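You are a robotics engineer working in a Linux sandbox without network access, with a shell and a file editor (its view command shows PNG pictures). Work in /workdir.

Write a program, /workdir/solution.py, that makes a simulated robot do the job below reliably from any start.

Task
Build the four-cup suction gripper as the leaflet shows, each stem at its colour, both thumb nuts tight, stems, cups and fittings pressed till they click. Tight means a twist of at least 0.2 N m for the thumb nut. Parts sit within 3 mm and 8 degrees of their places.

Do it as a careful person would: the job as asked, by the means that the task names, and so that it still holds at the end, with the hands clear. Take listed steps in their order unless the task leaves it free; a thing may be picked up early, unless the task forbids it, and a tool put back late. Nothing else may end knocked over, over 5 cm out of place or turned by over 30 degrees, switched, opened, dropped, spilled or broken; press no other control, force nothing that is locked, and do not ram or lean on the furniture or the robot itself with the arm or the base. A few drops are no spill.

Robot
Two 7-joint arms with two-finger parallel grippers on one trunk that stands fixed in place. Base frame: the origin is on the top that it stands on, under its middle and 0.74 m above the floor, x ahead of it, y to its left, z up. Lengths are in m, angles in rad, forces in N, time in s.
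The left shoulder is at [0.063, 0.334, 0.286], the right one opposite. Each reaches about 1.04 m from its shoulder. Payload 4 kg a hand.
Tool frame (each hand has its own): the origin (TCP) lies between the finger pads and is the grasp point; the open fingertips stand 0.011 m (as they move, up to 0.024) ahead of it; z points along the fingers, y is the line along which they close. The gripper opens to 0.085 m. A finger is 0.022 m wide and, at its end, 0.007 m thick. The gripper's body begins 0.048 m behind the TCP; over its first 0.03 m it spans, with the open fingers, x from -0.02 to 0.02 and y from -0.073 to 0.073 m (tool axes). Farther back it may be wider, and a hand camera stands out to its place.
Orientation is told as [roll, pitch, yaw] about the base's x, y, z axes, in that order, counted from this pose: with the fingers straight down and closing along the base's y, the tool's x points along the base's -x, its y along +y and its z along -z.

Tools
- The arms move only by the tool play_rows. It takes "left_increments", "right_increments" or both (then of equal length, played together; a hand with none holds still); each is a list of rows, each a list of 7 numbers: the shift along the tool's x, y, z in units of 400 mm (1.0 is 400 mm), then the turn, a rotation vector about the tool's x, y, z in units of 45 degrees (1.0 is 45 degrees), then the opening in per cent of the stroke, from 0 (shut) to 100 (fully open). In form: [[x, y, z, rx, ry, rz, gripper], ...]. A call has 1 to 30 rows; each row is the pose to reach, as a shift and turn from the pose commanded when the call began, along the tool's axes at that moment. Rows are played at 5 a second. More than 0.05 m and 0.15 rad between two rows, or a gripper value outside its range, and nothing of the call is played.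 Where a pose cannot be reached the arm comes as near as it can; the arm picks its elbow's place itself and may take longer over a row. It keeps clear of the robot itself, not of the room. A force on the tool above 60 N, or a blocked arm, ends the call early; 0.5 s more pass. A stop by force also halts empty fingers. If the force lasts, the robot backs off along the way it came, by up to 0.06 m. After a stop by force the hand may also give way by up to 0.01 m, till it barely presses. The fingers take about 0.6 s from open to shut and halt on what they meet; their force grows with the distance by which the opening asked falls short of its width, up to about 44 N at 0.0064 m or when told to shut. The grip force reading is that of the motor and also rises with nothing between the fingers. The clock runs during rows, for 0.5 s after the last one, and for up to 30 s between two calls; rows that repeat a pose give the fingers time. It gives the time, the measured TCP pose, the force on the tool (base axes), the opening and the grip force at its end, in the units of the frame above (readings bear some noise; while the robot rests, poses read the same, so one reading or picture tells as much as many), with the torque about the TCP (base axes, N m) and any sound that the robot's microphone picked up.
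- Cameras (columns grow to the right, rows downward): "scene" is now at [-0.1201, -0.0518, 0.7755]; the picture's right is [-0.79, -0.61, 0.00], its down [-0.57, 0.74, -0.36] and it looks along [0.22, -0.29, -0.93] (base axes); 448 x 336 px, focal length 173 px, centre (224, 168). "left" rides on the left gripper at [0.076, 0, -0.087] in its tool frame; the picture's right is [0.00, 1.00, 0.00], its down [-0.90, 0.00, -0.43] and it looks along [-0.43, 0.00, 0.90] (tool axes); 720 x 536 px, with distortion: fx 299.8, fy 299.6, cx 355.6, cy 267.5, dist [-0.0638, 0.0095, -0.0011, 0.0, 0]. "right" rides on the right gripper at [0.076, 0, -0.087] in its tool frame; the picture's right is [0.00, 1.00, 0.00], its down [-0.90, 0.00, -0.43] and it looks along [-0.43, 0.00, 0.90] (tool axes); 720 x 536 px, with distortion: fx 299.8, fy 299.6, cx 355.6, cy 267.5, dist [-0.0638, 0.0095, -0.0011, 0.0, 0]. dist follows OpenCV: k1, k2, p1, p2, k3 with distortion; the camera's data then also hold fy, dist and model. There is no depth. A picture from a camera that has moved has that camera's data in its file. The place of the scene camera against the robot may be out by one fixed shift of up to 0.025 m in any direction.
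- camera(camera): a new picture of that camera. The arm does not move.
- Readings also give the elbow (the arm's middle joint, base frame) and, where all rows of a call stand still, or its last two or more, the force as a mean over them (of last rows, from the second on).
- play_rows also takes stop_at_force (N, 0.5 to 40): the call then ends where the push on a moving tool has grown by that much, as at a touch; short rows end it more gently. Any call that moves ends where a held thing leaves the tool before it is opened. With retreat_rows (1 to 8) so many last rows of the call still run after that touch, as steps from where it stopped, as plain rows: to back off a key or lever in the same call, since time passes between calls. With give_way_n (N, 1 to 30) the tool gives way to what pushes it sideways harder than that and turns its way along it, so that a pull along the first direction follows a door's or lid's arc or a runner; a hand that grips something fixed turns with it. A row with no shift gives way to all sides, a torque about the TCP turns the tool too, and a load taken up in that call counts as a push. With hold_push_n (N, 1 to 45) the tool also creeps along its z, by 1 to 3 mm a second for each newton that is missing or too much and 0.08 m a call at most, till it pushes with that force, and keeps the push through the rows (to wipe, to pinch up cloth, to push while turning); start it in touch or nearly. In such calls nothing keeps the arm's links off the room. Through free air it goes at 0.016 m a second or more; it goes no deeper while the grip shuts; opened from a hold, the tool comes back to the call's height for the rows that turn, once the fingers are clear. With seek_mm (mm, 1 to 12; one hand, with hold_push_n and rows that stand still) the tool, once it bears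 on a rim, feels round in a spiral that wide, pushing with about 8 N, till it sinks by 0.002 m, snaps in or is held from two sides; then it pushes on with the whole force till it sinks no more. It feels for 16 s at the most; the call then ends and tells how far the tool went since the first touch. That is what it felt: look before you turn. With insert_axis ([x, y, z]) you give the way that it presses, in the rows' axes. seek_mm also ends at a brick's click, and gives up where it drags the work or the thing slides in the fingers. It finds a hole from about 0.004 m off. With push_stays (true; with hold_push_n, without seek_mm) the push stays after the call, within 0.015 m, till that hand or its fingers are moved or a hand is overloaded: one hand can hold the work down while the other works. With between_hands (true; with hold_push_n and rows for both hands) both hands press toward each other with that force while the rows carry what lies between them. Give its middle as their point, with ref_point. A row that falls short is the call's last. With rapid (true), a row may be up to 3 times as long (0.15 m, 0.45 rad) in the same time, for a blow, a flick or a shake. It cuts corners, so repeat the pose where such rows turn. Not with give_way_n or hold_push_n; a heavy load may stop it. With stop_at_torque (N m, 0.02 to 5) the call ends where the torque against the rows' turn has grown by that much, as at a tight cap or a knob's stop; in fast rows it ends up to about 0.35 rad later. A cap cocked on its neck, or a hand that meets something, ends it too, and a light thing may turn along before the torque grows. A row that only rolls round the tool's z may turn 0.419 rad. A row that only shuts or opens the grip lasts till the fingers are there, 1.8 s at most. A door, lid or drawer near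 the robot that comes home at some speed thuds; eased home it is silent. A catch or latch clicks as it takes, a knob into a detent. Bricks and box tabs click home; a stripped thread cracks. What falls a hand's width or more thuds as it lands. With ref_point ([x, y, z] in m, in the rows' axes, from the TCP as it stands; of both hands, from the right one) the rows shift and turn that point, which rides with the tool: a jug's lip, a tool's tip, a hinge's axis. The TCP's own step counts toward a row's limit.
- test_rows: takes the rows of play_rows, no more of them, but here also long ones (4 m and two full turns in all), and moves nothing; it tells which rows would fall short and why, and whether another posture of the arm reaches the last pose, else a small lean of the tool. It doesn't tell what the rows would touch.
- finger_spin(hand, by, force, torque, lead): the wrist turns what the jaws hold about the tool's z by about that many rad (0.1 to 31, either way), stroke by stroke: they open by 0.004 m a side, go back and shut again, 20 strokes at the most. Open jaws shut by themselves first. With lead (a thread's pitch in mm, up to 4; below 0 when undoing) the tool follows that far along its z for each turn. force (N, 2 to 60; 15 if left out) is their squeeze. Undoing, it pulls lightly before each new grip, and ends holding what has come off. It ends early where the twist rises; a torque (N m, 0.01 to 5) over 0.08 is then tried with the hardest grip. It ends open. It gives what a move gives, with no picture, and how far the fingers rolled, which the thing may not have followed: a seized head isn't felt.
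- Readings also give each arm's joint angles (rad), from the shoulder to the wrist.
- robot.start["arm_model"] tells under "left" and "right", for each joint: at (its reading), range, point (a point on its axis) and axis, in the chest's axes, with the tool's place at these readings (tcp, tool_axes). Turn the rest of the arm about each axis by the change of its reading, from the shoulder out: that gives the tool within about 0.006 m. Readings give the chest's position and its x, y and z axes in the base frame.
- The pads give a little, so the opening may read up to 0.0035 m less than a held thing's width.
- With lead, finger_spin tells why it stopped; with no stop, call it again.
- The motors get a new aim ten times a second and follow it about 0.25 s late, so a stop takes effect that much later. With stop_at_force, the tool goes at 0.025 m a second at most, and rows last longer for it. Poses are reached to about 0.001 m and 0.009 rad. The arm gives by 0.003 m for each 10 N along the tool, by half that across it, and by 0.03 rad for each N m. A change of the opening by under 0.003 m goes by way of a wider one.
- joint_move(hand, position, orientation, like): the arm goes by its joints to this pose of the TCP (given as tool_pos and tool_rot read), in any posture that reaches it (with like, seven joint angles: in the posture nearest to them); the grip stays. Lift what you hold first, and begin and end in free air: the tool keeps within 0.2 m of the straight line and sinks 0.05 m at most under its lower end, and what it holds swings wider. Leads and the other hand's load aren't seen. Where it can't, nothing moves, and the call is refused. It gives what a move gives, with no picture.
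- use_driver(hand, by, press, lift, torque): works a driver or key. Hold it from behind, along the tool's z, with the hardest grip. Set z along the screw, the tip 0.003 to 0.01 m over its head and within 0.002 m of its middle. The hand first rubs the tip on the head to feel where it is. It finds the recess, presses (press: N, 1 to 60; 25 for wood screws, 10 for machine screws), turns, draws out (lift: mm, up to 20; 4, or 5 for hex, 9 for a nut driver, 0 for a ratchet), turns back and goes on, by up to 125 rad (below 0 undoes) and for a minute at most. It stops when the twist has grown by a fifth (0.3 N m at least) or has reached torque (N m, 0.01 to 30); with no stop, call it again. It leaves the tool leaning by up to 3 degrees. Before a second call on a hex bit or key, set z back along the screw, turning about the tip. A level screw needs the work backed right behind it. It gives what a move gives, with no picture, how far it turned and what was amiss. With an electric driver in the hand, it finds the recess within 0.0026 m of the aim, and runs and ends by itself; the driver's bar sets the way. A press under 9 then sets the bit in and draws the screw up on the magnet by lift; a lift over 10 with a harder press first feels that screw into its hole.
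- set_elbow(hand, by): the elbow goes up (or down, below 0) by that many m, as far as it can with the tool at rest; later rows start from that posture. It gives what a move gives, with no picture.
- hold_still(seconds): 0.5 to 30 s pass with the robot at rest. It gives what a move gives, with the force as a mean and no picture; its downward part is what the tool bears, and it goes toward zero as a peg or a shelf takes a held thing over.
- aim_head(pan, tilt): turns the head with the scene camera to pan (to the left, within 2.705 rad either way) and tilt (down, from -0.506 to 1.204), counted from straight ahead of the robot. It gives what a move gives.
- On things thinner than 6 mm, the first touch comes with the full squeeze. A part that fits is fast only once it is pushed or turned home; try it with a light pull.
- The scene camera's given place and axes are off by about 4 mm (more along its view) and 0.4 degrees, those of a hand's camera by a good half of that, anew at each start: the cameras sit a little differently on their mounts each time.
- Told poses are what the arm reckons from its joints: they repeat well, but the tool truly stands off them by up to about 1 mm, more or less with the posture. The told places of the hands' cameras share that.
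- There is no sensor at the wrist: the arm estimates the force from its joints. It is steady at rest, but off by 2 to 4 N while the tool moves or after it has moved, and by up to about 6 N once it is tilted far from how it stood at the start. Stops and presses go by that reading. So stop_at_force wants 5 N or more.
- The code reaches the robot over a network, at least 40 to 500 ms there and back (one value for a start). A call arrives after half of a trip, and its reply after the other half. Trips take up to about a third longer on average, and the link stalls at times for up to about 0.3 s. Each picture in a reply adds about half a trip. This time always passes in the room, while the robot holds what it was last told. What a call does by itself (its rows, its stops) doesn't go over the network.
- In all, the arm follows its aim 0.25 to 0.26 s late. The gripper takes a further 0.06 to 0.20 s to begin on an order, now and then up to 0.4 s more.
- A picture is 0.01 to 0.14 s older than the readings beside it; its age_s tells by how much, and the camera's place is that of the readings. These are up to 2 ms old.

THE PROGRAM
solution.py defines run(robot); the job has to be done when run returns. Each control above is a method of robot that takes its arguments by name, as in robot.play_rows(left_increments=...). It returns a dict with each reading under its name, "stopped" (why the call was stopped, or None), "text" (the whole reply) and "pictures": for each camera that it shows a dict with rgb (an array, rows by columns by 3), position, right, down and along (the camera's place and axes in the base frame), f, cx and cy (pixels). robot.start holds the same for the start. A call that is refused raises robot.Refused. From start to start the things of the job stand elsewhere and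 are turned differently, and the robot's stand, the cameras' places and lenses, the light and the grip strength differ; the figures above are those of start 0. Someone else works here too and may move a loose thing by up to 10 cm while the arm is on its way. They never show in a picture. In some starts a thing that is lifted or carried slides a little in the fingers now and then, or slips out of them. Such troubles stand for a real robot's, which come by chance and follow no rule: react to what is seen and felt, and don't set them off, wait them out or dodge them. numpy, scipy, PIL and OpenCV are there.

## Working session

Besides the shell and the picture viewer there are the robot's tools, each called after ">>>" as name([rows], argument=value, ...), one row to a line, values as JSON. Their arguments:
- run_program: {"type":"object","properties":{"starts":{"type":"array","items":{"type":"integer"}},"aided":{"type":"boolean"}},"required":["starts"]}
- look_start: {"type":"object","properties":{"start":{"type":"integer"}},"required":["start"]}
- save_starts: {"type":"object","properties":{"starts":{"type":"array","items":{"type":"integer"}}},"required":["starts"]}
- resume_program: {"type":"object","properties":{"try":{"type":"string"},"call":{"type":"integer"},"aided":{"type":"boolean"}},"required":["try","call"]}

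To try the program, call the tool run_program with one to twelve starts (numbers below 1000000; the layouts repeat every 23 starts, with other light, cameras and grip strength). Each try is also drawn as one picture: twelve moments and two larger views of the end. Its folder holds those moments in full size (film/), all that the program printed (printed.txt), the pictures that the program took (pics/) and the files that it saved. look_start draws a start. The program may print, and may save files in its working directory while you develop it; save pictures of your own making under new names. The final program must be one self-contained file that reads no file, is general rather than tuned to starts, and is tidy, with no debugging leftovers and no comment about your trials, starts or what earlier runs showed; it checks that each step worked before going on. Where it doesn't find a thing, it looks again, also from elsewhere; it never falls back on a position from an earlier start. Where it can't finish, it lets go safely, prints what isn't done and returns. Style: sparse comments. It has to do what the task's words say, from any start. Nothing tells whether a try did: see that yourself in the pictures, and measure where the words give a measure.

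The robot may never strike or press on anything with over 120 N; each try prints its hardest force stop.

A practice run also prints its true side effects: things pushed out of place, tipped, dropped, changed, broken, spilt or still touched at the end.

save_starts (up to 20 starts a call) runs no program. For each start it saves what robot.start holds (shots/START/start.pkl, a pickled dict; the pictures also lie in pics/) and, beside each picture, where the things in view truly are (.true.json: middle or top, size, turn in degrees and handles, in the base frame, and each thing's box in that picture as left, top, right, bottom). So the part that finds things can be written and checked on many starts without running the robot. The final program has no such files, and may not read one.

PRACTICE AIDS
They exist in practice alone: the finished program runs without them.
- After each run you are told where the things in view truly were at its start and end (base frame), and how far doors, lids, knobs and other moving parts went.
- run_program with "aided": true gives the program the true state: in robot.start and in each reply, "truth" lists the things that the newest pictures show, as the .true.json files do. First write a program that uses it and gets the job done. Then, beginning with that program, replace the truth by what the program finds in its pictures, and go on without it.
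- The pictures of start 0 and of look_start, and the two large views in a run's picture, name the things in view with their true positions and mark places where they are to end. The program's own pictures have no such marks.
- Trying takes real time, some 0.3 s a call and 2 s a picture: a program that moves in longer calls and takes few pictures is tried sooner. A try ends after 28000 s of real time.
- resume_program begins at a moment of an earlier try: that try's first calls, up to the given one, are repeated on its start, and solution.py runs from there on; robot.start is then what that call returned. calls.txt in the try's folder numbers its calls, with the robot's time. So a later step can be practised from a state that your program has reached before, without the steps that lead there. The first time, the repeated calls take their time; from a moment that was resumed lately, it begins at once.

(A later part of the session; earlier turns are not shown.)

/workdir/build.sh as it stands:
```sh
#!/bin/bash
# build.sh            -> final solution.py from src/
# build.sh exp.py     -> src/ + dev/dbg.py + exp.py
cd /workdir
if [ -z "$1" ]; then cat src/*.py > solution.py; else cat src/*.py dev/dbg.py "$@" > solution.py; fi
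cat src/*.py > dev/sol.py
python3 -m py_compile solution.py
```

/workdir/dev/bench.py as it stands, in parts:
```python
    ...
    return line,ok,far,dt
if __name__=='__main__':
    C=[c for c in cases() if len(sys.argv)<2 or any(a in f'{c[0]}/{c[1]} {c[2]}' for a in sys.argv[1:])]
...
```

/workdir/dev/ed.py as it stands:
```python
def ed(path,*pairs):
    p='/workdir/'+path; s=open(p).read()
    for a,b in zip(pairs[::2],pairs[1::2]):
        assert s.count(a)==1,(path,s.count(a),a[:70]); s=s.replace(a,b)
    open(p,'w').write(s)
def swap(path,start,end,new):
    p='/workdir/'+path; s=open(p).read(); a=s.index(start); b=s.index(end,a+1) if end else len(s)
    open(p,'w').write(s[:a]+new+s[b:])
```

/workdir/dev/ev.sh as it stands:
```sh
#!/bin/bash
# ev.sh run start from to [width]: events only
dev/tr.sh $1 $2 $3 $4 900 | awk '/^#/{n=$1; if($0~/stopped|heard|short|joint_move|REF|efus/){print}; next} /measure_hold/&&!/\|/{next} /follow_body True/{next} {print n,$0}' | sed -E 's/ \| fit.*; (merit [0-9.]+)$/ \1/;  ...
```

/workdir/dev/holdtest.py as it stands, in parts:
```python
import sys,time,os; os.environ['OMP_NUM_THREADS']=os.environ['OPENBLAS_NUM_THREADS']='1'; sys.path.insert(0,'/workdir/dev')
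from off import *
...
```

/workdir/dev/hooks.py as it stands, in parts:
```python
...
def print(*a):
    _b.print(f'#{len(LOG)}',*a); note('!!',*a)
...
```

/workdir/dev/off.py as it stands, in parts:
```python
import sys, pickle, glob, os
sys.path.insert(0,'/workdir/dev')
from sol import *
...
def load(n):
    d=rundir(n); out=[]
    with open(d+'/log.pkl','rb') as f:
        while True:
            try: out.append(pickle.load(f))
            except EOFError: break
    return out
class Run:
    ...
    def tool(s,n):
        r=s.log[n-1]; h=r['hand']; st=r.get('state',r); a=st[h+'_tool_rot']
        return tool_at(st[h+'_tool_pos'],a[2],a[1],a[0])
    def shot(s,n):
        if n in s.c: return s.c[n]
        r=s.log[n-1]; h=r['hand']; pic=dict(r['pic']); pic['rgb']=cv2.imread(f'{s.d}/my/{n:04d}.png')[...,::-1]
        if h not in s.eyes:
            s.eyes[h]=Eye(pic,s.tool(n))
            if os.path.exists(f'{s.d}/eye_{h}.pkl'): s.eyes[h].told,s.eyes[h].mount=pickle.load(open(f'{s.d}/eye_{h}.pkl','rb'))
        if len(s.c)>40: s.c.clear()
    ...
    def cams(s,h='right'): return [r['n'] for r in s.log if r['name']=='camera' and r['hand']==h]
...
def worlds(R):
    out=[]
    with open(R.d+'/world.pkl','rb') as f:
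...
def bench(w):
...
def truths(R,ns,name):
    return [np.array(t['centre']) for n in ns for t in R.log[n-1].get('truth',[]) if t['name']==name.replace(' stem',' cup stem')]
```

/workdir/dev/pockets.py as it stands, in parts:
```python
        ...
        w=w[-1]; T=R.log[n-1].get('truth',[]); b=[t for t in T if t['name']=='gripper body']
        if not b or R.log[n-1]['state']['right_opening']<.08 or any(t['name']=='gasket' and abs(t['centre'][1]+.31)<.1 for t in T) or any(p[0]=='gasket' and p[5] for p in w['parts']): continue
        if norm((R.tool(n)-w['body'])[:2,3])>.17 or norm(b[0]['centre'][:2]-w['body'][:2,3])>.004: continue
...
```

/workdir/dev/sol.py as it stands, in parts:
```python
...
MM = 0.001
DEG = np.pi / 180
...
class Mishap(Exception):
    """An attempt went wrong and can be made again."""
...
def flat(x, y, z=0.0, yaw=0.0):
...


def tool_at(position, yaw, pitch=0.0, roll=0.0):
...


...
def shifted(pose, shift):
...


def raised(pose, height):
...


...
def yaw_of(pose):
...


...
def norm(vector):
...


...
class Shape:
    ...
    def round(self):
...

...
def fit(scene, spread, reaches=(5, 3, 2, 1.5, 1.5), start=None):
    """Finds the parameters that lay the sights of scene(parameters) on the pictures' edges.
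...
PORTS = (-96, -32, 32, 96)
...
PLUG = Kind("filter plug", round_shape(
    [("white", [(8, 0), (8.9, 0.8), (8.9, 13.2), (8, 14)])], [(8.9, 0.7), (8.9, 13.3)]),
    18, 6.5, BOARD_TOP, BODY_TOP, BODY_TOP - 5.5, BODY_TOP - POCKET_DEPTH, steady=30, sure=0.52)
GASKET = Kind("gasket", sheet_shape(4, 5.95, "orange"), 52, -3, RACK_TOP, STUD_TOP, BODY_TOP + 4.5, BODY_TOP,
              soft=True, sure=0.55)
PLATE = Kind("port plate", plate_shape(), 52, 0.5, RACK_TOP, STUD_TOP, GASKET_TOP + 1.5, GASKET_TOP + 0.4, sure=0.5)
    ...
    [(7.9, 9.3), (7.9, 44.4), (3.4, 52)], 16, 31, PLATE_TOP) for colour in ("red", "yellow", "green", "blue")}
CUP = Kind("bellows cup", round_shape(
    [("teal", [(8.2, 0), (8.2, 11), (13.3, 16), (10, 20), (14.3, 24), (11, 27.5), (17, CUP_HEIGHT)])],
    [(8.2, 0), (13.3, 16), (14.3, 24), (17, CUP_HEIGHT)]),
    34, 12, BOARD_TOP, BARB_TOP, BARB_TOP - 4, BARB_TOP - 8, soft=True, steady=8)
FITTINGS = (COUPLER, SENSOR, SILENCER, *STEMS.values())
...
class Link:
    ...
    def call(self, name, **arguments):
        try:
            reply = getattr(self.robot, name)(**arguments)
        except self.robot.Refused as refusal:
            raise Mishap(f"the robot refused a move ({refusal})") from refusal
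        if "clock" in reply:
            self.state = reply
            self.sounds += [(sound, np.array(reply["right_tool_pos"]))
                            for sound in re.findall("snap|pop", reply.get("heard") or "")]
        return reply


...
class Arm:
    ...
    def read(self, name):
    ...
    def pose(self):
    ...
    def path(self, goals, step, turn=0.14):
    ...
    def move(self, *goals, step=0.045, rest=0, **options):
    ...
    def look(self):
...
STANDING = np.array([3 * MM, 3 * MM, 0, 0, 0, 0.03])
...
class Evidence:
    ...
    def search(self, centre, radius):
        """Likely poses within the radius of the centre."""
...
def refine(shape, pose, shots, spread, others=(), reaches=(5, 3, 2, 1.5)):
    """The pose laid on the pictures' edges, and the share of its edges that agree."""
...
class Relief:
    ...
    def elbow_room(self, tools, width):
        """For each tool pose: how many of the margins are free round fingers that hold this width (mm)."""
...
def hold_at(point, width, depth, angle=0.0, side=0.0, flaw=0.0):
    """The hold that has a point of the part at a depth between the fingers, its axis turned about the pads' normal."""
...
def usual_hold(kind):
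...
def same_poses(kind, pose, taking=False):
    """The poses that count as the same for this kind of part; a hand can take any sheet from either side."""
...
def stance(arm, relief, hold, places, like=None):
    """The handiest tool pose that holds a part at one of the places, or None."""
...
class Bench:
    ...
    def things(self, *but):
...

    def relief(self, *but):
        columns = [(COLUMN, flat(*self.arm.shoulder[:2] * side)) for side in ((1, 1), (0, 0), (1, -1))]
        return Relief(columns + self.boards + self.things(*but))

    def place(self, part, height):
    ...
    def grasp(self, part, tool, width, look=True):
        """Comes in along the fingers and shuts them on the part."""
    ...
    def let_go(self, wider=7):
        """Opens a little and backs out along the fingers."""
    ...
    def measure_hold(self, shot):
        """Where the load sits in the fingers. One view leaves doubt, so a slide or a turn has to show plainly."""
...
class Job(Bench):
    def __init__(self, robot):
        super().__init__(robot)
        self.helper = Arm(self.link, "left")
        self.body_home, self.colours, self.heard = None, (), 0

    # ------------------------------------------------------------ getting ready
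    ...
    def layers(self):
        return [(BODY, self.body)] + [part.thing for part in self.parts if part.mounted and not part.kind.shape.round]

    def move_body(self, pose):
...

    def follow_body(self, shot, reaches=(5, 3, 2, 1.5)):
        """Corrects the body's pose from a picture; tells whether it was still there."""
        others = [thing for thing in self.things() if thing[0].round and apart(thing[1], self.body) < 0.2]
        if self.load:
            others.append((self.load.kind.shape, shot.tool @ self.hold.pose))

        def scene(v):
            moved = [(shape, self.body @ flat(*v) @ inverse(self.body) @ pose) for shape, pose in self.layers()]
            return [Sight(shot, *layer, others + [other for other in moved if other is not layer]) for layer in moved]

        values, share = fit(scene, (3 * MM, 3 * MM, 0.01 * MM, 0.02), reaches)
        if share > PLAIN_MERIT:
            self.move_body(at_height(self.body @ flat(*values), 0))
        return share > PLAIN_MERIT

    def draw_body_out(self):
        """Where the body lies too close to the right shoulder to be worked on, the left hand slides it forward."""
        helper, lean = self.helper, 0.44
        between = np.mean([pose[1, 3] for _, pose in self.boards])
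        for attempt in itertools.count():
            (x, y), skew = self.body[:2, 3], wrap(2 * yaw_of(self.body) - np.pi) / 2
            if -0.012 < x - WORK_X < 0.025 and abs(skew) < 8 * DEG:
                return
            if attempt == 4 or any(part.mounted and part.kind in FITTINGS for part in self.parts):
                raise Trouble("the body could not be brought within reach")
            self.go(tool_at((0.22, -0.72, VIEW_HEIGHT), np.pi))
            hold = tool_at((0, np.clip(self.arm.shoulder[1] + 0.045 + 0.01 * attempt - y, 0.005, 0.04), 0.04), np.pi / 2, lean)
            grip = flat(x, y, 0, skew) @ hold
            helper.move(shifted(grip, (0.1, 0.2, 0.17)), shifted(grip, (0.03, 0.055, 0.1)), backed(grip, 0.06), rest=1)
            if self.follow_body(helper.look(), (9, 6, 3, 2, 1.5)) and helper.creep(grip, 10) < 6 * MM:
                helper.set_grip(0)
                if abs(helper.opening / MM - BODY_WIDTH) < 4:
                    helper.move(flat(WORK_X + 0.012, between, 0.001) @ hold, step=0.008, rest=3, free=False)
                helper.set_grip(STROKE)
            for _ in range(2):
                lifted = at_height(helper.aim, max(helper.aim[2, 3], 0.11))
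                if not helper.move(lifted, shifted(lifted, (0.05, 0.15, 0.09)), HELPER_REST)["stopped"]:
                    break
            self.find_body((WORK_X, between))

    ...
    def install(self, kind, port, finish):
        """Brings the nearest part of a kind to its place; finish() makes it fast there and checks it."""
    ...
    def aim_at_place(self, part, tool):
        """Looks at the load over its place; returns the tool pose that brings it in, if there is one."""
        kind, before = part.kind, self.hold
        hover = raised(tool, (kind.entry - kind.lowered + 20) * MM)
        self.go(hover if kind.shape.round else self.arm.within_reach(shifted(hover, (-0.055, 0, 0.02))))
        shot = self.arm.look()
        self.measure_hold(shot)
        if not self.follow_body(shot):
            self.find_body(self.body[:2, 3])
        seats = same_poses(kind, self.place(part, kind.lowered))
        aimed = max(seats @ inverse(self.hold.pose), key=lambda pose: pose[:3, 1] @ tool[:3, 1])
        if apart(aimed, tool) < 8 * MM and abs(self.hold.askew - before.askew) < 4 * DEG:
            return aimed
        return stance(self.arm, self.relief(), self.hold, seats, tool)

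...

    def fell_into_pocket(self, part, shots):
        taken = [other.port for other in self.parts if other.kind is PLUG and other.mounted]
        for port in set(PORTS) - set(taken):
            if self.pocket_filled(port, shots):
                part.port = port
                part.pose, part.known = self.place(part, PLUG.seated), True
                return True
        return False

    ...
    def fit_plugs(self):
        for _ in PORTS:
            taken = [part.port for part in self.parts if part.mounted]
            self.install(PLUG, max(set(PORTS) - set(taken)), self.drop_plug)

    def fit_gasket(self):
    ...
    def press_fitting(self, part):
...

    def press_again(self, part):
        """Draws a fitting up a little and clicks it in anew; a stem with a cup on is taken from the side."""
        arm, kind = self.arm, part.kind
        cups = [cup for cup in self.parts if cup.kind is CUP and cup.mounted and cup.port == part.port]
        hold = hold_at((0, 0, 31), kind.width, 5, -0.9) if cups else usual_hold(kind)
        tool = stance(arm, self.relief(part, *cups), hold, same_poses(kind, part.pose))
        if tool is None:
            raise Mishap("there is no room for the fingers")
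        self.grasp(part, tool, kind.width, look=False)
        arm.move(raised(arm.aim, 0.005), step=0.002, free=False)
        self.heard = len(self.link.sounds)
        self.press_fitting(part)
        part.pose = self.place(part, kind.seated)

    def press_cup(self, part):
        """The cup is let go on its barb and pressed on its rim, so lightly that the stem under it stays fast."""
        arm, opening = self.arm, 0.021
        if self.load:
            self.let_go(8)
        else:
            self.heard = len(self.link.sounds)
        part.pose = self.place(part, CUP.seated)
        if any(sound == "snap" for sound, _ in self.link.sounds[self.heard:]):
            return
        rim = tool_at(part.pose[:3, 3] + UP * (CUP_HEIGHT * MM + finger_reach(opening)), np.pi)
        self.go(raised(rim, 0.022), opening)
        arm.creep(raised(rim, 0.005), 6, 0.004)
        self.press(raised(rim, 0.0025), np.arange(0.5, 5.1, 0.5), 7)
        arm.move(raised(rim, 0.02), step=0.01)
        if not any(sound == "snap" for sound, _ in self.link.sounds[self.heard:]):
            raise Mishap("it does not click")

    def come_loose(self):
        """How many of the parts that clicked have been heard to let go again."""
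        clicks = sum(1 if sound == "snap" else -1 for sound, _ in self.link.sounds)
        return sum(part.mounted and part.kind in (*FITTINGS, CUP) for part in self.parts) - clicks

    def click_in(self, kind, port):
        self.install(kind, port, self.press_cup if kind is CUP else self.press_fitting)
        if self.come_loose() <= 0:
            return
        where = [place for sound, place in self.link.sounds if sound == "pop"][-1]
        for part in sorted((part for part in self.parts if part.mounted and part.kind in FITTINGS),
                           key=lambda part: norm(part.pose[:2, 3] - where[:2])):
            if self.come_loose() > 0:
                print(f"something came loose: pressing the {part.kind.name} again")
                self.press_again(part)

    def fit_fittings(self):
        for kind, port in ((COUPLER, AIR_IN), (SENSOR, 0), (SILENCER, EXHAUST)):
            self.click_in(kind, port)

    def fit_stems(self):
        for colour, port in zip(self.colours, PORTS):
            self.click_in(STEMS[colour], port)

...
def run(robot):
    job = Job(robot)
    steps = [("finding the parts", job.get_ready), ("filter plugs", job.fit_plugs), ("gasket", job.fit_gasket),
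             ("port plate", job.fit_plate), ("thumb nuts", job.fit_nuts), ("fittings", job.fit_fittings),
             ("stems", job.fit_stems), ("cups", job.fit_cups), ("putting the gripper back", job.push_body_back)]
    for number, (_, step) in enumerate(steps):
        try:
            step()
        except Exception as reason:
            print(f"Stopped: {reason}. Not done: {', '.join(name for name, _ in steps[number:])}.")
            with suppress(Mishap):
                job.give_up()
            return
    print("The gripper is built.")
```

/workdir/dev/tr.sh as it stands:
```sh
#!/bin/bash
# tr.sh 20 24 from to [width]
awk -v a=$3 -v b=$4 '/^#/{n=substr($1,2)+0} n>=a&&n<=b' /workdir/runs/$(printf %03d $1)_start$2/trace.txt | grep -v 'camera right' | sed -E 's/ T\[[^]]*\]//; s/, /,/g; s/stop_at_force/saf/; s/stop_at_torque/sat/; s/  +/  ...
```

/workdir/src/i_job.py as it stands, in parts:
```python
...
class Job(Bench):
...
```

```bash
cd /workdir; cat > /tmp/s1.py <<'E'
import sys; sys.path.insert(0,'/workdir/dev')
from off import *
tot=0
for d in sorted(glob.glob('/workdir/runs/0*')):
    r=int(d.split('/')[-1][:3]); s=int(d.split('start')[1])
    if r<int(sys.argv[1]): continue
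    L=load((r,s)); ev=[]
    for k,x in enumerate(L):
        h=x.get('heard') or ''
        if 'snap' in h and x['right_tool_pos'][2]>.135: tot+=1
        if 'pop' in h or (ev and x['n']-ev[-1][0]<12 and h): ev.append((x['n'],h.replace(' ',''),round(x['right_tool_pos'][2]*1000,1),round(x['right_opening']*1000),round(x['right_grip_force']),round(x['right_tool_pos'][1]*1000)))
    if ev: print(r,s,' '.join(f"#{n}:{h}@z{z},o{o},g{g}"+(f",y{y}" if i==0 else '') for i,(n,h,z,o,g,y) in enumerate(ev)))
print(tot)
E
python3 /tmp/s1.py 22
```

```text
23 49 #484:snap,pop@z143.1,o21,g0,y-334
25 54 #419:pop@z123.6,o33,g13,y-340 #427:snap@z142.9,o21,g0 #432:snap@z82.6,o16,g35 #433:pop@z87.6,o16,g35 #436:snap@z82.5,o16,g35 #448:pop@z127.0,o33,g16 #458:snap@z142.7,o21,g0 #463:snap@z82.3,o16,g35 #464:pop@z87.5,o16,g35 #467:snap@z82.4,o16,g35
25 59 #332:pop@z122.7,o33,g9,y-334 #342:snap@z142.8,o21,g0 #347:snap@z82.5,o16,g33 #348:pop@z87.6,o16,g33 #352:snap@z82.6,o16,g33
25 62 #342:pop@z123.2,o33,g16,y-337 #350:snap@z142.7,o21,g0 #359:snap@z82.6,o16,g40 #371:pop@z125.8,o33,g15 #380:snap@z143.0,o21,g0 #385:snap@z82.2,o16,g41 #386:pop@z87.4,o16,g40 #389:snap@z82.0,o16,g41
26 65 #557:pop@z134.6,o34,g9,y-265 #567:snap@z142.2,o22,g0 #572:snap@z82.5,o16,g27 #573:pop@z87.7,o16,g26 #577:snap@z82.2,o16,g27
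27 73 #399:pop@z123.9,o33,g11,y-278 #408:snap@z143.0,o21,g0 #413:snap@z82.3,o16,g36 #414:pop@z87.8,o16,g36 #417:snap@z82.3,o16,g36
27 76 #318:pop@z122.9,o33,g13,y-407 #327:snap@z142.6,o21,g0 #332:snap,pop@z82.1,o16,g45 #333:pop,snap@z87.2,o16,g45 #334:pop@z83.9,o16,g45 #335:snap@z83.1,o16,g45 #336:pop@z82.1,o23,g0
153
```

```bash
cd /workdir; cat > /tmp/s2.py <<'E'
import sys,os; os.environ['OMP_NUM_THREADS']=os.environ['OPENBLAS_NUM_THREADS']='1'; sys.path.insert(0,'/workdir/dev')
from off import *
from multiprocessing import Pool
def T(r): a=r['right_tool_rot']; return tool_at(r['right_tool_pos'],a[2],a[1],a[0])
def one(d):
    r=int(d.split('/')[-1][:3]); s=int(d.split('start')[1]); R=Run((r,s)); W=worlds(R); L=R.log; out=[]; snap={}
    for w in W:
        if w['load'] is None or L[w['n']-1]['name']!='camera': continue
        name=w['parts'][w['load']][0]; n=w['n']
        if 'stem' not in name and 'cup' not in name: continue
        j=bench(w); j.taken=j.hold.pose; q=R.shot(n); port=j.load.port
        if j.hold.askew>.1: continue
        try: j.measure_hold(q); j.follow_body(q)
        except Mishap: continue
        if 'stem' in name:
            k=next((k for k in range(n,min(n+14,len(L))) if 'snap' in (L[k].get('heard') or '')),None)
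            if k: snap[port]=((T(L[k])@j.hold.pose)[:2,3],j.place(j.load,0)[:2,3])
            continue
        stem=[p for p in j.parts if p.mounted and p.port==port and 'stem' in p.kind.name][0]; aim=j.place(j.load,0)[:2,3]
        cup=(CUP.shape,q.tool@j.hold.pose)
        vis,share=refine(stem.kind.shape,stem.pose,[q],STANDING/3,j.things(stem)+[cup],(3,2,1.5))
        tr=L[n].get('truth',[]); ts=[np.array(t['centre'][:2]) for t in tr if t['name']==stem.kind.name.replace(' stem',' cup stem')]
        tc=[np.array(t['centre'][:2]) for t in tr if t['name']=='bellows cup' and t['centre'][2]>.106]
        nan=np.full(2,np.nan); at=(T(L[n])@j.hold.pose)[:2,3]
        out.append(dict(id=(r,s,n),port=port,stop=bool(L[n+1].get('stopped')),pop=any('pop' in (x.get('heard') or '') for x in L[n:n+3]),aim=aim,at=at,vis=vis[:2,3],share=share,snap=snap.get(port,(nan,nan)),ts=ts[0] if ts else nan,tc=tc[0] if tc else nan,yaw=yaw_of(q.tool),hold=j.hold.pose[:3,3],
           dF=np.array(L[n+1]['right_ft_force'])-L[n]['right_ft_force']))
    return out
if __name__=='__main__':
    with Pool(2) as p: O=sum(p.map(one,sorted(glob.glob('/workdir/runs/02[3567]_*')),1),[])
    pickle.dump(O,open('/tmp/cups.pkl','wb')); print(len(O))
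E
python3 /tmp/s2.py; cat > /tmp/s3.py <<'E'
import pickle,numpy as np
np.set_printoptions(precision=2,suppress=True,linewidth=200)
O=pickle.load(open('/tmp/cups.pkl','rb'))
A=lambda k:np.array([o[k] for o in O])*1000
aim,at,vis,ts,tc=map(A,('aim','at','vis','ts','tc')); snap=A('snap')[:,0]; saim=A('snap')[:,1]; yaw=A('yaw')/1000
def st(n,d): print(n,'n',np.isfinite(d[:,0]).sum(),'mean',np.nanmean(d,0),'sd',np.nanstd(d,0))
st('tc-ts',tc-ts); st('at-aim',at-aim); st('aim-ts',aim-ts); st('vis-ts',vis-ts); st('snap-ts',snap-ts); st('tc-at',tc-at); st('vis-aim',vis-aim)
for n,e in (('aim',aim),('vis',vis),('snap',snap),('mix',(aim+vis)/2),('mix3',(aim+vis+snap)/3)): st('would '+n,tc-at+e-ts)
print('stops',sum(o['stop'] for o in O),'share',np.percentile(A('share')/1000,[0,10,50]))
for k,o in enumerate(O):
    if o['stop'] or o['pop']: print(o['id'],o['port'],o['pop'],'tc-ts',(tc-ts)[k],'at-aim',(at-aim)[k],'at-vis',(at-vis)[k],'at-snap',(at-snap)[k],'hold',o['hold']*1000)
E
python3 /tmp/s3.py
```

```text
133
tc-ts n 67 mean [-0.24 -0.07] sd [0.52 0.5 ]
at-aim n 133 mean [0.02 0.11] sd [0.27 0.3 ]
aim-ts n 133 mean [ 0.02 -0.07] sd [0.62 0.47]
vis-ts n 133 mean [0.24 0.  ] sd [0.59 0.43]
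snap-ts n 131 mean [0.09 0.09] sd [0.56 0.46]
tc-at n 67 mean [-0.3  -0.08] sd [0.49 0.41]
vis-aim n 133 mean [0.22 0.07] sd [0.09 0.15]
would aim n 67 mean [-0.25 -0.18] sd [0.46 0.49]
would vis n 67 mean [-0.04 -0.1 ] sd [0.47 0.43]
would snap n 66 mean [-0.11  0.01] sd [0.56 0.51]
would mix n 67 mean [-0.14 -0.14] sd [0.46 0.45]
would mix3 n 66 mean [-0.13 -0.09] sd [0.48 0.45]
stops 3 share [0.84 0.87 0.91]
(25, 54, 417) -32 True tc-ts [nan nan] at-aim [0.36 0.32] at-vis [ 0.1  -0.01] at-snap [ 0.49 -0.25] hold [-0.06 -0.27 35.05]
(25, 54, 446) 32 True tc-ts [nan nan] at-aim [ 0.24 -0.13] at-vis [-0.   -0.36] at-snap [ 0.24 -0.9 ] hold [ 0.21  0.02 35.36]
(25, 59, 330) -32 True tc-ts [0. 0.] at-aim [-0.36 -0.33] at-vis [-0.52 -0.37] at-snap [-0.27 -1.23] hold [-0.37 -0.06 34.62]
(25, 62, 340) -32 True tc-ts [-1. -1.] at-aim [-0.25 -0.4 ] at-vis [-0.51 -0.55] at-snap [-0.24 -1.22] hold [-0.35 -0.01 34.77]
(25, 62, 369) 32 True tc-ts [nan nan] at-aim [-0.27 -0.87] at-vis [-0.5 -1. ] at-snap [-0.18 -0.72] hold [-0.24 -0.54 34.51]
(27, 73, 397) 32 True tc-ts [ 0. -1.] at-aim [ 0.55 -0.27] at-vis [ 0.28 -0.49] at-snap [ 0.7  -0.22] hold [-0.51 -0.   35.17]
(27, 76, 315) -96 True tc-ts [ 0. -1.] at-aim [0.16 0.18] at-vis [ 0.14 -0.07] at-snap [-0.15 -0.26] hold [ 0.29 -0.12 34.58]
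```

```bash
cd /workdir; python3 - <<'E'
import sys; sys.path.insert(0,'/workdir/dev')
from off import *
L=load((27,76))
print(L[331]['text'][-500:]); print(L[332]['heard'])
for n in (313,315,316,317,318,319,320,327,328,329,331,332,333,334,335,336,337):
    print(n,L[n-1].get('heard'),[(t['name'][:6],t['centre'],t['foot_top_z'],t.get('tilt')) for t in L[n-1].get('truth',[]) if t['centre'][1]<-.39 and t['centre'][0]>.29])
H=set()
for d in glob.glob('runs/*/trace.txt'): H|=set(re.findall("'heard': '([^']*)'",open(d).read()))
print(H)
O=pickle.load(open('/tmp/cups.pkl','rb'))
for p in PORTS: 
    Q=[o for o in O if o['port']==p]; print(p,*[f"{a}-{b} {np.nanmean([np.reshape(o[a],(-1,2))[0]-o[b] for o in Q],0)*1000}" for a,b in (('snap','aim'),('vis','aim'),('at','aim'),('tc','ts'))],np.mean([o['yaw']%(2*np.pi) for o in Q]))
E
dev/ev.sh 23 49 480 500
```

```text
-0.002, 0.899, -1.864]
right_ft_force: [1.3, -0.7, 0.5]
right_mean force: [1.51, -0.98, 0.47]
right_torque: [-0.13, 0.04, 0.05]
right_opening: 0.016
right_grip_force: 45.2
right_joint angles: [-1.468, 0.901, -0.574, 2.11, -0.311, 0.853, 2.505]
right_elbow: [0.0871, -0.657, 0.5498]
right joints allow a turn about the tool's z of: [6.283, -2.269]
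chest position: [0.0002, 0.0001, 0.2858]
chest axes: [[1.0, 0.0, 0.0], [0.0, 1.0, 0.0], [0.0, 0.0, 1.0]]
head pan, tilt: [-0.555, 1.168]
heard: snap, pop
pop, snap
313 None [('hose c', [0.313, -0.439, 0.046], [0.026, 0.066], 0), ('red cu', [0.314, -0.406, 0.066], [0.04, 0.093], 0)]
315 None [('hose c', [0.313, -0.439, 0.046], [0.026, 0.066], 0), ('red cu', [0.314, -0.406, 0.066], [0.04, 0.093], 0), ('bellow', [0.313, -0.407, 0.13], [0.112, 0.147], 1)]
316 None [('hose c', [0.313, -0.439, 0.046], [0.026, 0.066], 0), ('red cu', [0.314, -0.406, 0.066], [0.04, 0.093], 0), ('bellow', [0.314, -0.407, 0.112], [0.095, 0.129], 1)]
317 None [('hose c', [0.313, -0.439, 0.046], [0.026, 0.066], 0), ('red cu', [0.314, -0.406, 0.066], [0.04, 0.093], 0), ('bellow', [0.314, -0.407, 0.109], [0.091, 0.126], 1)]
318 pop [('hose c', [0.313, -0.439, 0.046], [0.026, 0.066], 0), ('red cu', [0.313, -0.407, 0.066], [0.039, 0.093], 1), ('bellow', [0.313, -0.407, 0.105], [0.088, 0.123], 1)]
319 None [('hose c', [0.313, -0.439, 0.046], [0.026, 0.066], 0), ('red cu', [0.314, -0.406, 0.066], [0.039, 0.092], 0), ('bellow', [0.313, -0.406, 0.103], [0.086, 0.12], 0)]
320 None [('hose c', [0.313, -0.439, 0.046], [0.026, 0.066], 0), ('red cu', [0.314, -0.406, 0.066], [0.039, 0.092], 0), ('bellow', [0.313, -0.406, 0.103], [0.086, 0.12], 0)]
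327 snap [('hose c', [0.313, -0.439, 0.046], [0.026, 0.066], 0), ('red cu', [0.313, -0.406, 0.066], [0.039, 0.092], 0), ('bellow', [0.313, -0.406, 0.102], [0.085, 0.119], 0)]
328 None [('hose c', [0.313, -0.439, 0.046], [0.026, 0.066], 0), ('red cu', [0.313, -0.406, 0.066], [0.039, 0.092], 0), ('bellow', [0.313, -0.406, 0.102], [0.085, 0.119], 0)]
329 None [('hose c', [0.313, -0.439, 0.046], [0.026, 0.066], 0), ('red cu', [0.313, -0.406, 0.066], [0.039, 0.092], 0), ('bellow', [0.313, -0.406, 0.102], [0.085, 0.119], 0)]
331 None [('hose c', [0.313, -0.439, 0.046], [0.026, 0.066], 0), ('red cu', [0.313, -0.406, 0.066], [0.039, 0.092], 0), ('bellow', [0.313, -0.406, 0.102], [0.085, 0.119], 0)]
332 snap, pop [('hose c', [0.313, -0.439, 0.046], [0.026, 0.066], 0), ('red cu', [0.314, -0.406, 0.066], [0.039, 0.093], 1), ('bellow', [0.314, -0.406, 0.102], [0.084, 0.119], 1)]
333 pop, snap [('hose c', [0.313, -0.439, 0.046], [0.026, 0.066], 0), ('red cu', [0.313, -0.407, 0.071], [0.045, 0.098], 1), ('bellow', [0.314, -0.407, 0.107], [0.09, 0.124], 1)]
334 pop [('hose c', [0.313, -0.439, 0.046], [0.026, 0.066], 0), ('red cu', [0.313, -0.407, 0.068], [0.041, 0.094], 1), ('bellow', [0.314, -0.407, 0.103], [0.086, 0.121], 1)]
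335 snap [('hose c', [0.313, -0.439, 0.046], [0.026, 0.066], 0), ('red cu', [0.313, -0.407, 0.067], [0.04, 0.094], 1), ('bellow', [0.314, -0.407, 0.103], [0.085, 0.12], 1)]
336 pop [('hose c', [0.313, -0.439, 0.046], [0.026, 0.066], 0), ('red cu', [0.313, -0.407, 0.067], [0.041, 0.094], 0), ('bellow', [0.313, -0.407, 0.103], [0.086, 0.12], 0)]
337 None [('hose c', [0.313, -0.439, 0.046], [0.026, 0.066], 0), ('red cu', [0.313, -0.407, 0.067], [0.041, 0.094], 0), ('bellow', [0.313, -0.407, 0.103], [0.086, 0.12], 0)]
{'snap, pop', 'thud', 'pop, snap', 'pop', 'snap'}
-96 snap-aim [0.1505 0.0772] vis-aim [0.1708 0.0569] at-aim [-0.0178  0.1976] tc-ts [-0.1364  0.    ] 3.634068718950851
-32 snap-aim [0.0211 0.3378] vis-aim [0.2541 0.0956] at-aim [0.0507 0.0522] tc-ts [-0.2632 -0.1053] 3.657246549606056
32 snap-aim [0.0181 0.1898] vis-aim [0.2158 0.0905] at-aim [0.0169 0.0756] tc-ts [-0.3077 -0.0769] 3.7126718526382327
96 snap-aim [0.1125 0.017 ] vis-aim [0.24   0.0394] at-aim [0.0337 0.1186] tc-ts [-0.3077 -0.1538] 3.5838831253698187
#484 952.9 r p[319.2,-334.1,143.1] r[0.002,0.001,-3.14] F[-0.5,0.1,-0.8] o0.0207 g0.1 {heard: snap,pop}
#490  !! something came loose: pressing the yellow stem again
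#498 971.1 r p[318.4,-319.3,82.6] r[-0.005,0.901,1.562] F[0.0,-1.8,4.2] o0.0165 g24.1 {heard: snap}
#500  install ======== bellows cup 32
#500  grasp [194.3,30.7,43.0] tilt 180 ax [0.0,0.0,-1.0] yaw -140.8 34
```

```bash
cd /workdir; PYTHONPATH=dev python3 - <<'E'
from ed import *
swap('src/i_job.py','    def press_again(','    def press_cup(','''    def press_again(self, part):
        """Takes hold of a fitting, from the side if it has a cup on; unless it clicks at that, draws it up and presses it in."""
        arm, kind = self.arm, part.kind
        cups = self.mounted((CUP,), part.port)
        hold = hold_at((0, 0, 27), kind.width, 0, -0.9) if cups else usual_hold(kind)
        tool = stance(arm, self.relief(part, *cups), hold, same_poses(kind, part.pose))
        if tool is None:
            raise Mishap("there is no room for the fingers")
        self.grasp(part, tool, kind.width, look=False)
        if self.come_loose() <= 0:
            return self.let_go()
        arm.move(raised(arm.aim, 0.005), step=0.002, free=False)
        self.heard = len(self.link.sounds)
        self.press_fitting(part)

''')
swap('src/i_job.py','    def come_loose(','    def fit_fittings(','''    def come_loose(self):
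        """How many of the parts that clicked have been heard to let go again."""
        clicks = sum(1 if sound == "snap" else -1 for sound, _ in self.link.sounds)
        return len(self.mounted((*FITTINGS, CUP))) - clicks - self.untraced

    def click_in(self, kind, port):
        """Fits a part that clicks; if something was heard to come loose, presses the parts round there again."""
        self.install(kind, port, self.press_cup if kind is CUP else self.press_fitting)
        if self.come_loose() > 0:
            where = [place for sound, place in self.link.sounds if sound == "pop"][-1]
            nearest, *others = sorted(self.mounted(FITTINGS), key=lambda part: norm(part.pose[:2, 3] - where[:2]))
            for part in 2 * [nearest, *self.mounted((CUP,), nearest.port)] + [nearest] + others[:2]:
                if self.come_loose() <= 0:
                    break
                print(f"something came loose: pressing the {part.kind.name} again")
                try:
                    (self.press_cup if part.kind is CUP else self.press_again)(part)
                except Mishap:
                    self.let_go()
                part.pose = self.place(part, part.kind.seated)
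        self.untraced += self.come_loose()

''')
ed('src/i_job.py','''        self.body_home, self.colours, self.heard = None, (), 0
''','''        self.body_home, self.colours = None, ()
        self.heard = self.untraced = 0
''','''    print("The gripper is built.")''','''    print("The gripper is built." + " A part was heard to come loose and may not be fast." * (job.untraced > 0))''',
'''        seats = same_poses(kind, self.place(part, kind.lowered))
        aimed''','''        place = self.place(part, kind.lowered)
        for stem in self.mounted(FITTINGS, part.port) if kind is CUP else ():
            hiding = self.things(stem) + [(kind.shape, shot.tool @ self.hold.pose)]
            seen, _ = refine(*stem.thing, [shot], STANDING / 3, hiding, (3, 2, 1.5))
            place = shifted(place, (seen - stem.pose)[:3, 3].clip(-MM, MM))
        seats = same_poses(kind, place)
        aimed''',
'''any(part.mounted and part.kind in FITTINGS for part in self.parts):''','''self.mounted(FITTINGS):''',
'''        taken = [other.port for other in self.parts if other.kind is PLUG and other.mounted]
        for port in set(PORTS) - set(taken):
''','''        for port in self.empty_pockets():
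''','''            taken = [part.port for part in self.parts if part.mounted]
            self.install(PLUG, max(set(PORTS) - set(taken)), self.drop_plug)
''','''            self.install(PLUG, max(self.empty_pockets()), self.drop_plug)
''','''    def fell_into_pocket(''','''    def empty_pockets(self):
        return set(PORTS) - {plug.port for plug in self.mounted((PLUG,))}

    def fell_into_pocket(''',
'''[part.thing for part in self.parts if part.mounted and not part.kind.shape.round]''','''[part.thing for part in self.mounted((GASKET, PLATE))]''',
'''    def follow_body(self, shot, reaches=(5, 3, 2, 1.5)):''','''    def follow_body(self, shot, calibrated=True):''',
'''        values, share = fit(scene, (3 * MM, 3 * MM, 0.01 * MM, 0.02), reaches)
''','''        height, reaches = (0.01 * MM, (5, 3, 2, 1.5)) if calibrated else (3 * MM, (9, 9, 6, 4, 3, 2, 1.5))
        values, share = fit(scene, (3 * MM, 3 * MM, height, 0.02), reaches)
''','''self.follow_body(helper.look(), (9, 6, 3, 2, 1.5))''','''self.follow_body(helper.look(), calibrated=False)''')
ed('src/h_hand.py','''    def relief(self, *but):''','''    def mounted(self, kinds, port=None):
        return [part for part in self.parts if part.mounted and part.kind in kinds and port in (None, part.port)]

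    def relief(self, *but):''')
E
./build.sh dev/hooks.py; cat > /tmp/l1.py <<'E'
import sys,os; sys.path.insert(0,'/workdir/dev')
from off import *
import sol
f0=sol.fit; last=[]
def f(*a,**k): v=f0(*a,**k); last.append(v); return v
sol.fit=f; out=[]
for d in sorted(glob.glob('/workdir/runs/02[23567]_*')):
    r=int(d.split('/')[-1][:3]); s=int(d.split('start')[1]); R=Run((r,s)); t=open(d+'/trace.txt').read()
    m=re.search(r'find_body \[([-\d.]+), ([-\d.]+).*yaw ([-\d.]+)',t); c=R.cams('left')
    if not c: continue
    j=bench(worlds(R)[0]); B=flat(float(m[1])*MM,float(m[2])*MM,0,float(m[3])*DEG); q=R.shot(c[0]); sh=[]
    for dx,dy in ((0,0),(.015,0),(.03,0),(0,.03),(0,.064)):
        j.body=shifted(B,(dx,dy,0)); j.follow_body(q,False); sh.append(last[-1][1])
    out.append((sh[0],r,s,(last[-5][0]*1000).round(1),np.round(sh[1:],2)))
for o in sorted(out,key=lambda o:o[0])[:8]: print(*o)
print(np.max([o[4] for o in out],0), np.abs([o[3] for o in out]).max(0))
R=Run((27,77)); j=bench(worlds(R)[-1]); j.load=None
for p in j.parts:
    if p.kind is CUP and not p.mounted: p.mounted=True; p.pose=j.place(p,CUP.seated)
for p in j.mounted(FITTINGS):
    cups=j.mounted((CUP,),p.port); hold=hold_at((0,0,27),16,0,-.9) if cups else usual_hold(p.kind); rel=j.relief(p,*cups); t=stance(j.arm,rel,hold,same_poses(p.kind,p.pose))
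    print(p.kind.name,None if t is None else (t[:3,3],t[:3,2],rel.elbow_room(t[None],16)))
E
python3 /tmp/l1.py
```

```text
0.6241979114999439 27 69 [ 1.8  1.3 -2.4 -3.1] [0.19 0.11 0.26 0.49]
0.6291372617091814 23 52 [ 0.9 -0.5 -0.2  2.2] [0.16 0.12 0.1  0.18]
0.6314258119070536 23 51 [ 0.2 -3.9 -0.4 -1.4] [0.11 0.12 0.31 0.45]
0.6317768629261432 22 29 [-0.7 -3.4  0.5  0.9] [0.07 0.14 0.18 0.18]
0.6324778430004339 27 75 [ 1.4 -2.5 -2.8 -2.9] [0.08 0.15 0.08 0.17]
0.6360800358184134 27 73 [ 2.  -0.8 -1.4  2.2] [0.19 0.12 0.27 0.46]
0.6365260432340738 27 71 [ 0.9  0.2 -2.6  3.1] [0.21 0.13 0.31 0.5 ]
0.6692669932790254 27 78 [ 0.4 -1.6 -7.2  1.3] [0.15 0.16 0.15 0.22]
[0.24 0.17 0.34 0.65] [3.8 4.8 7.2 6.5]
red stem (array([ 0.3117, -0.4232,  0.0817]), array([ 0.2099,  0.7547, -0.6216]), array([3]))
yellow stem None
green stem None
blue stem (array([ 0.3093, -0.1966,  0.0817]), array([ 0.3852, -0.6821, -0.6216]), array([2]))
vacuum sensor None
hose coupler None
brass silencer None
```

```bash
cd /workdir; cat > /tmp/l2.py <<'E'
import sys,os; sys.path.insert(0,'/workdir/dev')
from off import *
R=Run((27,77)); j=bench(worlds(R)[-1]); j.load=None
for p in j.parts:
    if p.kind is CUP and not p.mounted: p.mounted=True; p.pose=j.place(p,CUP.seated)
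F=j.mounted(FITTINGS); print([p.kind.name for p in F])
bodies=[flat(.303,-.305,0,1.5),flat(.318,-.31,0,1.57),flat(.325,-.3,0,1.66)]; rels=[]
for B in bodies:
    j.move_body(B); rels.append([(p.kind,p.pose,j.relief(p,*j.mounted((CUP,),p.port))) for p in F])
for a in (-.9,-.96):
  for h,d in ((27,0),(28,0),(29,0),(30,0),(27,-2),(28,-2),(29,-2),(28,-4),(31,5)):
    hold=hold_at((0,0,h),16,d,a); o=''
    for k in range(len(F)):
        for rr in rels:
            kind,P,rel=rr[k]; t=stance(j.arm,rel,hold,same_poses(kind,P)); o+='-' if t is None else str(rel.elbow_room(t[None],16)[0])
        o+=' '
    print(a,h,d,'cross %.1f'%(39.7+h+11/np.sin(-a)),o)
E
python3 /tmp/l2.py
```

```text
['red stem', 'yellow stem', 'green stem', 'blue stem', 'vacuum sensor', 'hose coupler', 'brass silencer']
-0.9 27 0 cross 80.7 333 --- --- 223 --- 322 222 
-0.9 28 0 cross 81.7 334 --- --- 223 --- 322 222 
-0.9 29 0 cross 82.7 444 --- --- 223 --- 322 222 
-0.9 30 0 cross 83.7 444 --- --- 223 --- 322 222 
-0.9 27 -2 cross 80.7 333 --- --- 112 --- 233 222 
-0.9 28 -2 cross 81.7 333 --- --- 223 --- 233 222 
-0.9 29 -2 cross 82.7 444 --- --- 223 --- 233 222 
-0.9 28 -4 cross 81.7 443 --- --- 123 --- 333 333 
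-0.9 31 5 cross 84.7 444 --- --- 344 --- 111 --1 
-0.96 27 0 cross 80.1 333 --- --- 1-2 --- 223 222 
-0.96 28 0 cross 81.1 333 --- --- 223 --- 223 222 
-0.96 29 0 cross 82.1 444 --- --- 223 --- 223 222 
-0.96 30 0 cross 83.1 444 --- --- 233 --- 223 222 
-0.96 27 -2 cross 80.1 233 --- --- 112 --- 222 222 
-0.96 28 -2 cross 81.1 333 --- --- 112 --- 222 222 
-0.96 29 -2 cross 82.1 333 --- --- 223 --- 222 222 
-0.96 28 -4 cross 81.1 333 --- --- 123 --- 333 333 
-0.96 31 5 cross 84.1 444 --- --- 334 --- -11 --- 
```

```bash
cd /workdir; sed -i 's/j.relief(p,\*j.mounted((CUP,),p.port))/j.relief(p,*[c for c in j.mounted((CUP,)) if c.port>=p.port])/; s/F=j.mounted(FITTINGS)/F=j.mounted(STEMS.values())/; s/for h,d in .*:/for h,d in itertools.product((26,28,29,30,31),(-4,-1,2,5)):/; s/(-.9,-.96)/(-.7,-.8,-.9)/' /tmp/l2.py; python3 /tmp/l2.py | grep -v -- "--- ---"
```

```text
['red stem', 'yellow stem', 'green stem', 'blue stem']
-0.7 26 -4 cross 82.8 333 222 333 333 
-0.7 26 -1 cross 82.8 433 222 333 333 
-0.7 26 2 cross 82.8 433 222 333 333 
-0.7 26 5 cross 82.8 443 222 333 333 
-0.7 28 -4 cross 84.8 444 222 444 444 
-0.7 28 -1 cross 84.8 444 222 344 344 
-0.7 28 2 cross 84.8 444 222 344 344 
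-0.7 28 5 cross 84.8 444 333 344 333 
-0.7 29 -4 cross 85.8 444 333 444 444 
-0.7 29 -1 cross 85.8 444 333 344 344 
-0.7 29 2 cross 85.8 444 333 344 344 
-0.7 29 5 cross 85.8 444 333 344 444 
-0.7 30 -4 cross 86.8 444 333 444 444 
-0.7 30 -1 cross 86.8 444 333 344 444 
-0.7 30 2 cross 86.8 444 333 444 444 
-0.7 30 5 cross 86.8 444 333 444 444 
-0.7 31 -4 cross 87.8 444 333 444 444 
-0.7 31 -1 cross 87.8 444 333 444 444 
-0.7 31 2 cross 87.8 444 333 444 444 
-0.7 31 5 cross 87.8 444 333 444 444 
-0.8 26 -4 cross 81.0 333 212 222 123 
-0.8 26 -1 cross 81.0 333 211 223 122 
-0.8 26 2 cross 81.0 333 111 333 233 
-0.8 26 5 cross 81.0 333 111 223 233 
-0.8 28 -4 cross 83.0 433 212 333 233 
-0.8 28 -1 cross 83.0 333 222 223 233 
-0.8 28 2 cross 83.0 444 222 333 233 
-0.8 28 5 cross 83.0 444 222 223 333 
-0.8 29 -4 cross 84.0 444 222 344 344 
-0.8 29 -1 cross 84.0 444 222 223 344 
-0.8 29 2 cross 84.0 444 222 333 344 
-0.8 29 5 cross 84.0 444 222 334 333 
-0.8 30 -4 cross 85.0 444 222 344 344 
-0.8 30 -1 cross 85.0 444 222 334 344 
-0.8 30 2 cross 85.0 444 333 333 344 
-0.8 30 5 cross 85.0 444 333 334 333 
-0.8 31 -4 cross 86.0 444 333 344 344 
-0.8 31 -1 cross 86.0 444 333 444 344 
-0.8 31 2 cross 86.0 444 333 333 344 
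-0.8 31 5 cross 86.0 444 333 334 344 
-0.9 26 2 cross 79.7 233 --- -1- 112 
-0.9 26 5 cross 79.7 233 --- 111 122 
-0.9 28 -4 cross 81.7 443 --1 -11 123 
-0.9 28 2 cross 81.7 333 -11 -1- 223 
-0.9 28 5 cross 81.7 333 --- 111 233 
-0.9 29 -4 cross 82.7 443 -11 -11 223 
-0.9 29 2 cross 82.7 333 -11 -1- 223 
-0.9 29 5 cross 82.7 444 -11 121 233 
-0.9 30 -4 cross 83.7 444 -11 -11 223 
-0.9 30 -1 cross 83.7 444 -11 222 223 
-0.9 30 2 cross 83.7 444 -11 -1- 334 
-0.9 30 5 cross 83.7 444 -22 121 344 
-0.9 31 -4 cross 84.7 444 122 -11 334 
-0.9 31 -1 cross 84.7 444 122 222 334 
-0.9 31 2 cross 84.7 444 -11 -1- 334 
-0.9 31 5 cross 84.7 444 -22 121 344 
```

```bash
cd /workdir; PYTHONPATH=dev python3 - <<'E'
from ed import *
ed('src/i_job.py','hold_at((0, 0, 27), kind.width, 0, -0.9)','hold_at((0, 0, 27), kind.width, 0, -0.8)')
E
cat > dev/x_press.py <<'E'
# practice: every stem is drawn up and pressed in again once its cup is on
_inst=Job.install
def _install(s,kind,port,finish):
    _inst(s,kind,port,finish)
    if kind is CUP and s.come_loose()<=0:
        stem=s.mounted(FITTINGS,port)[0]; s.untraced-=1
        try: s.press_again(stem)
        except Mishap as e: print('PRACTICE press',stem.kind.name,e); s.let_go()
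        s.untraced+=1; stem.pose=s.place(stem,stem.kind.seated)
Job.install=_install
E
./build.sh dev/hooks.py dev/x_press.py
```

```text
(no output)
```

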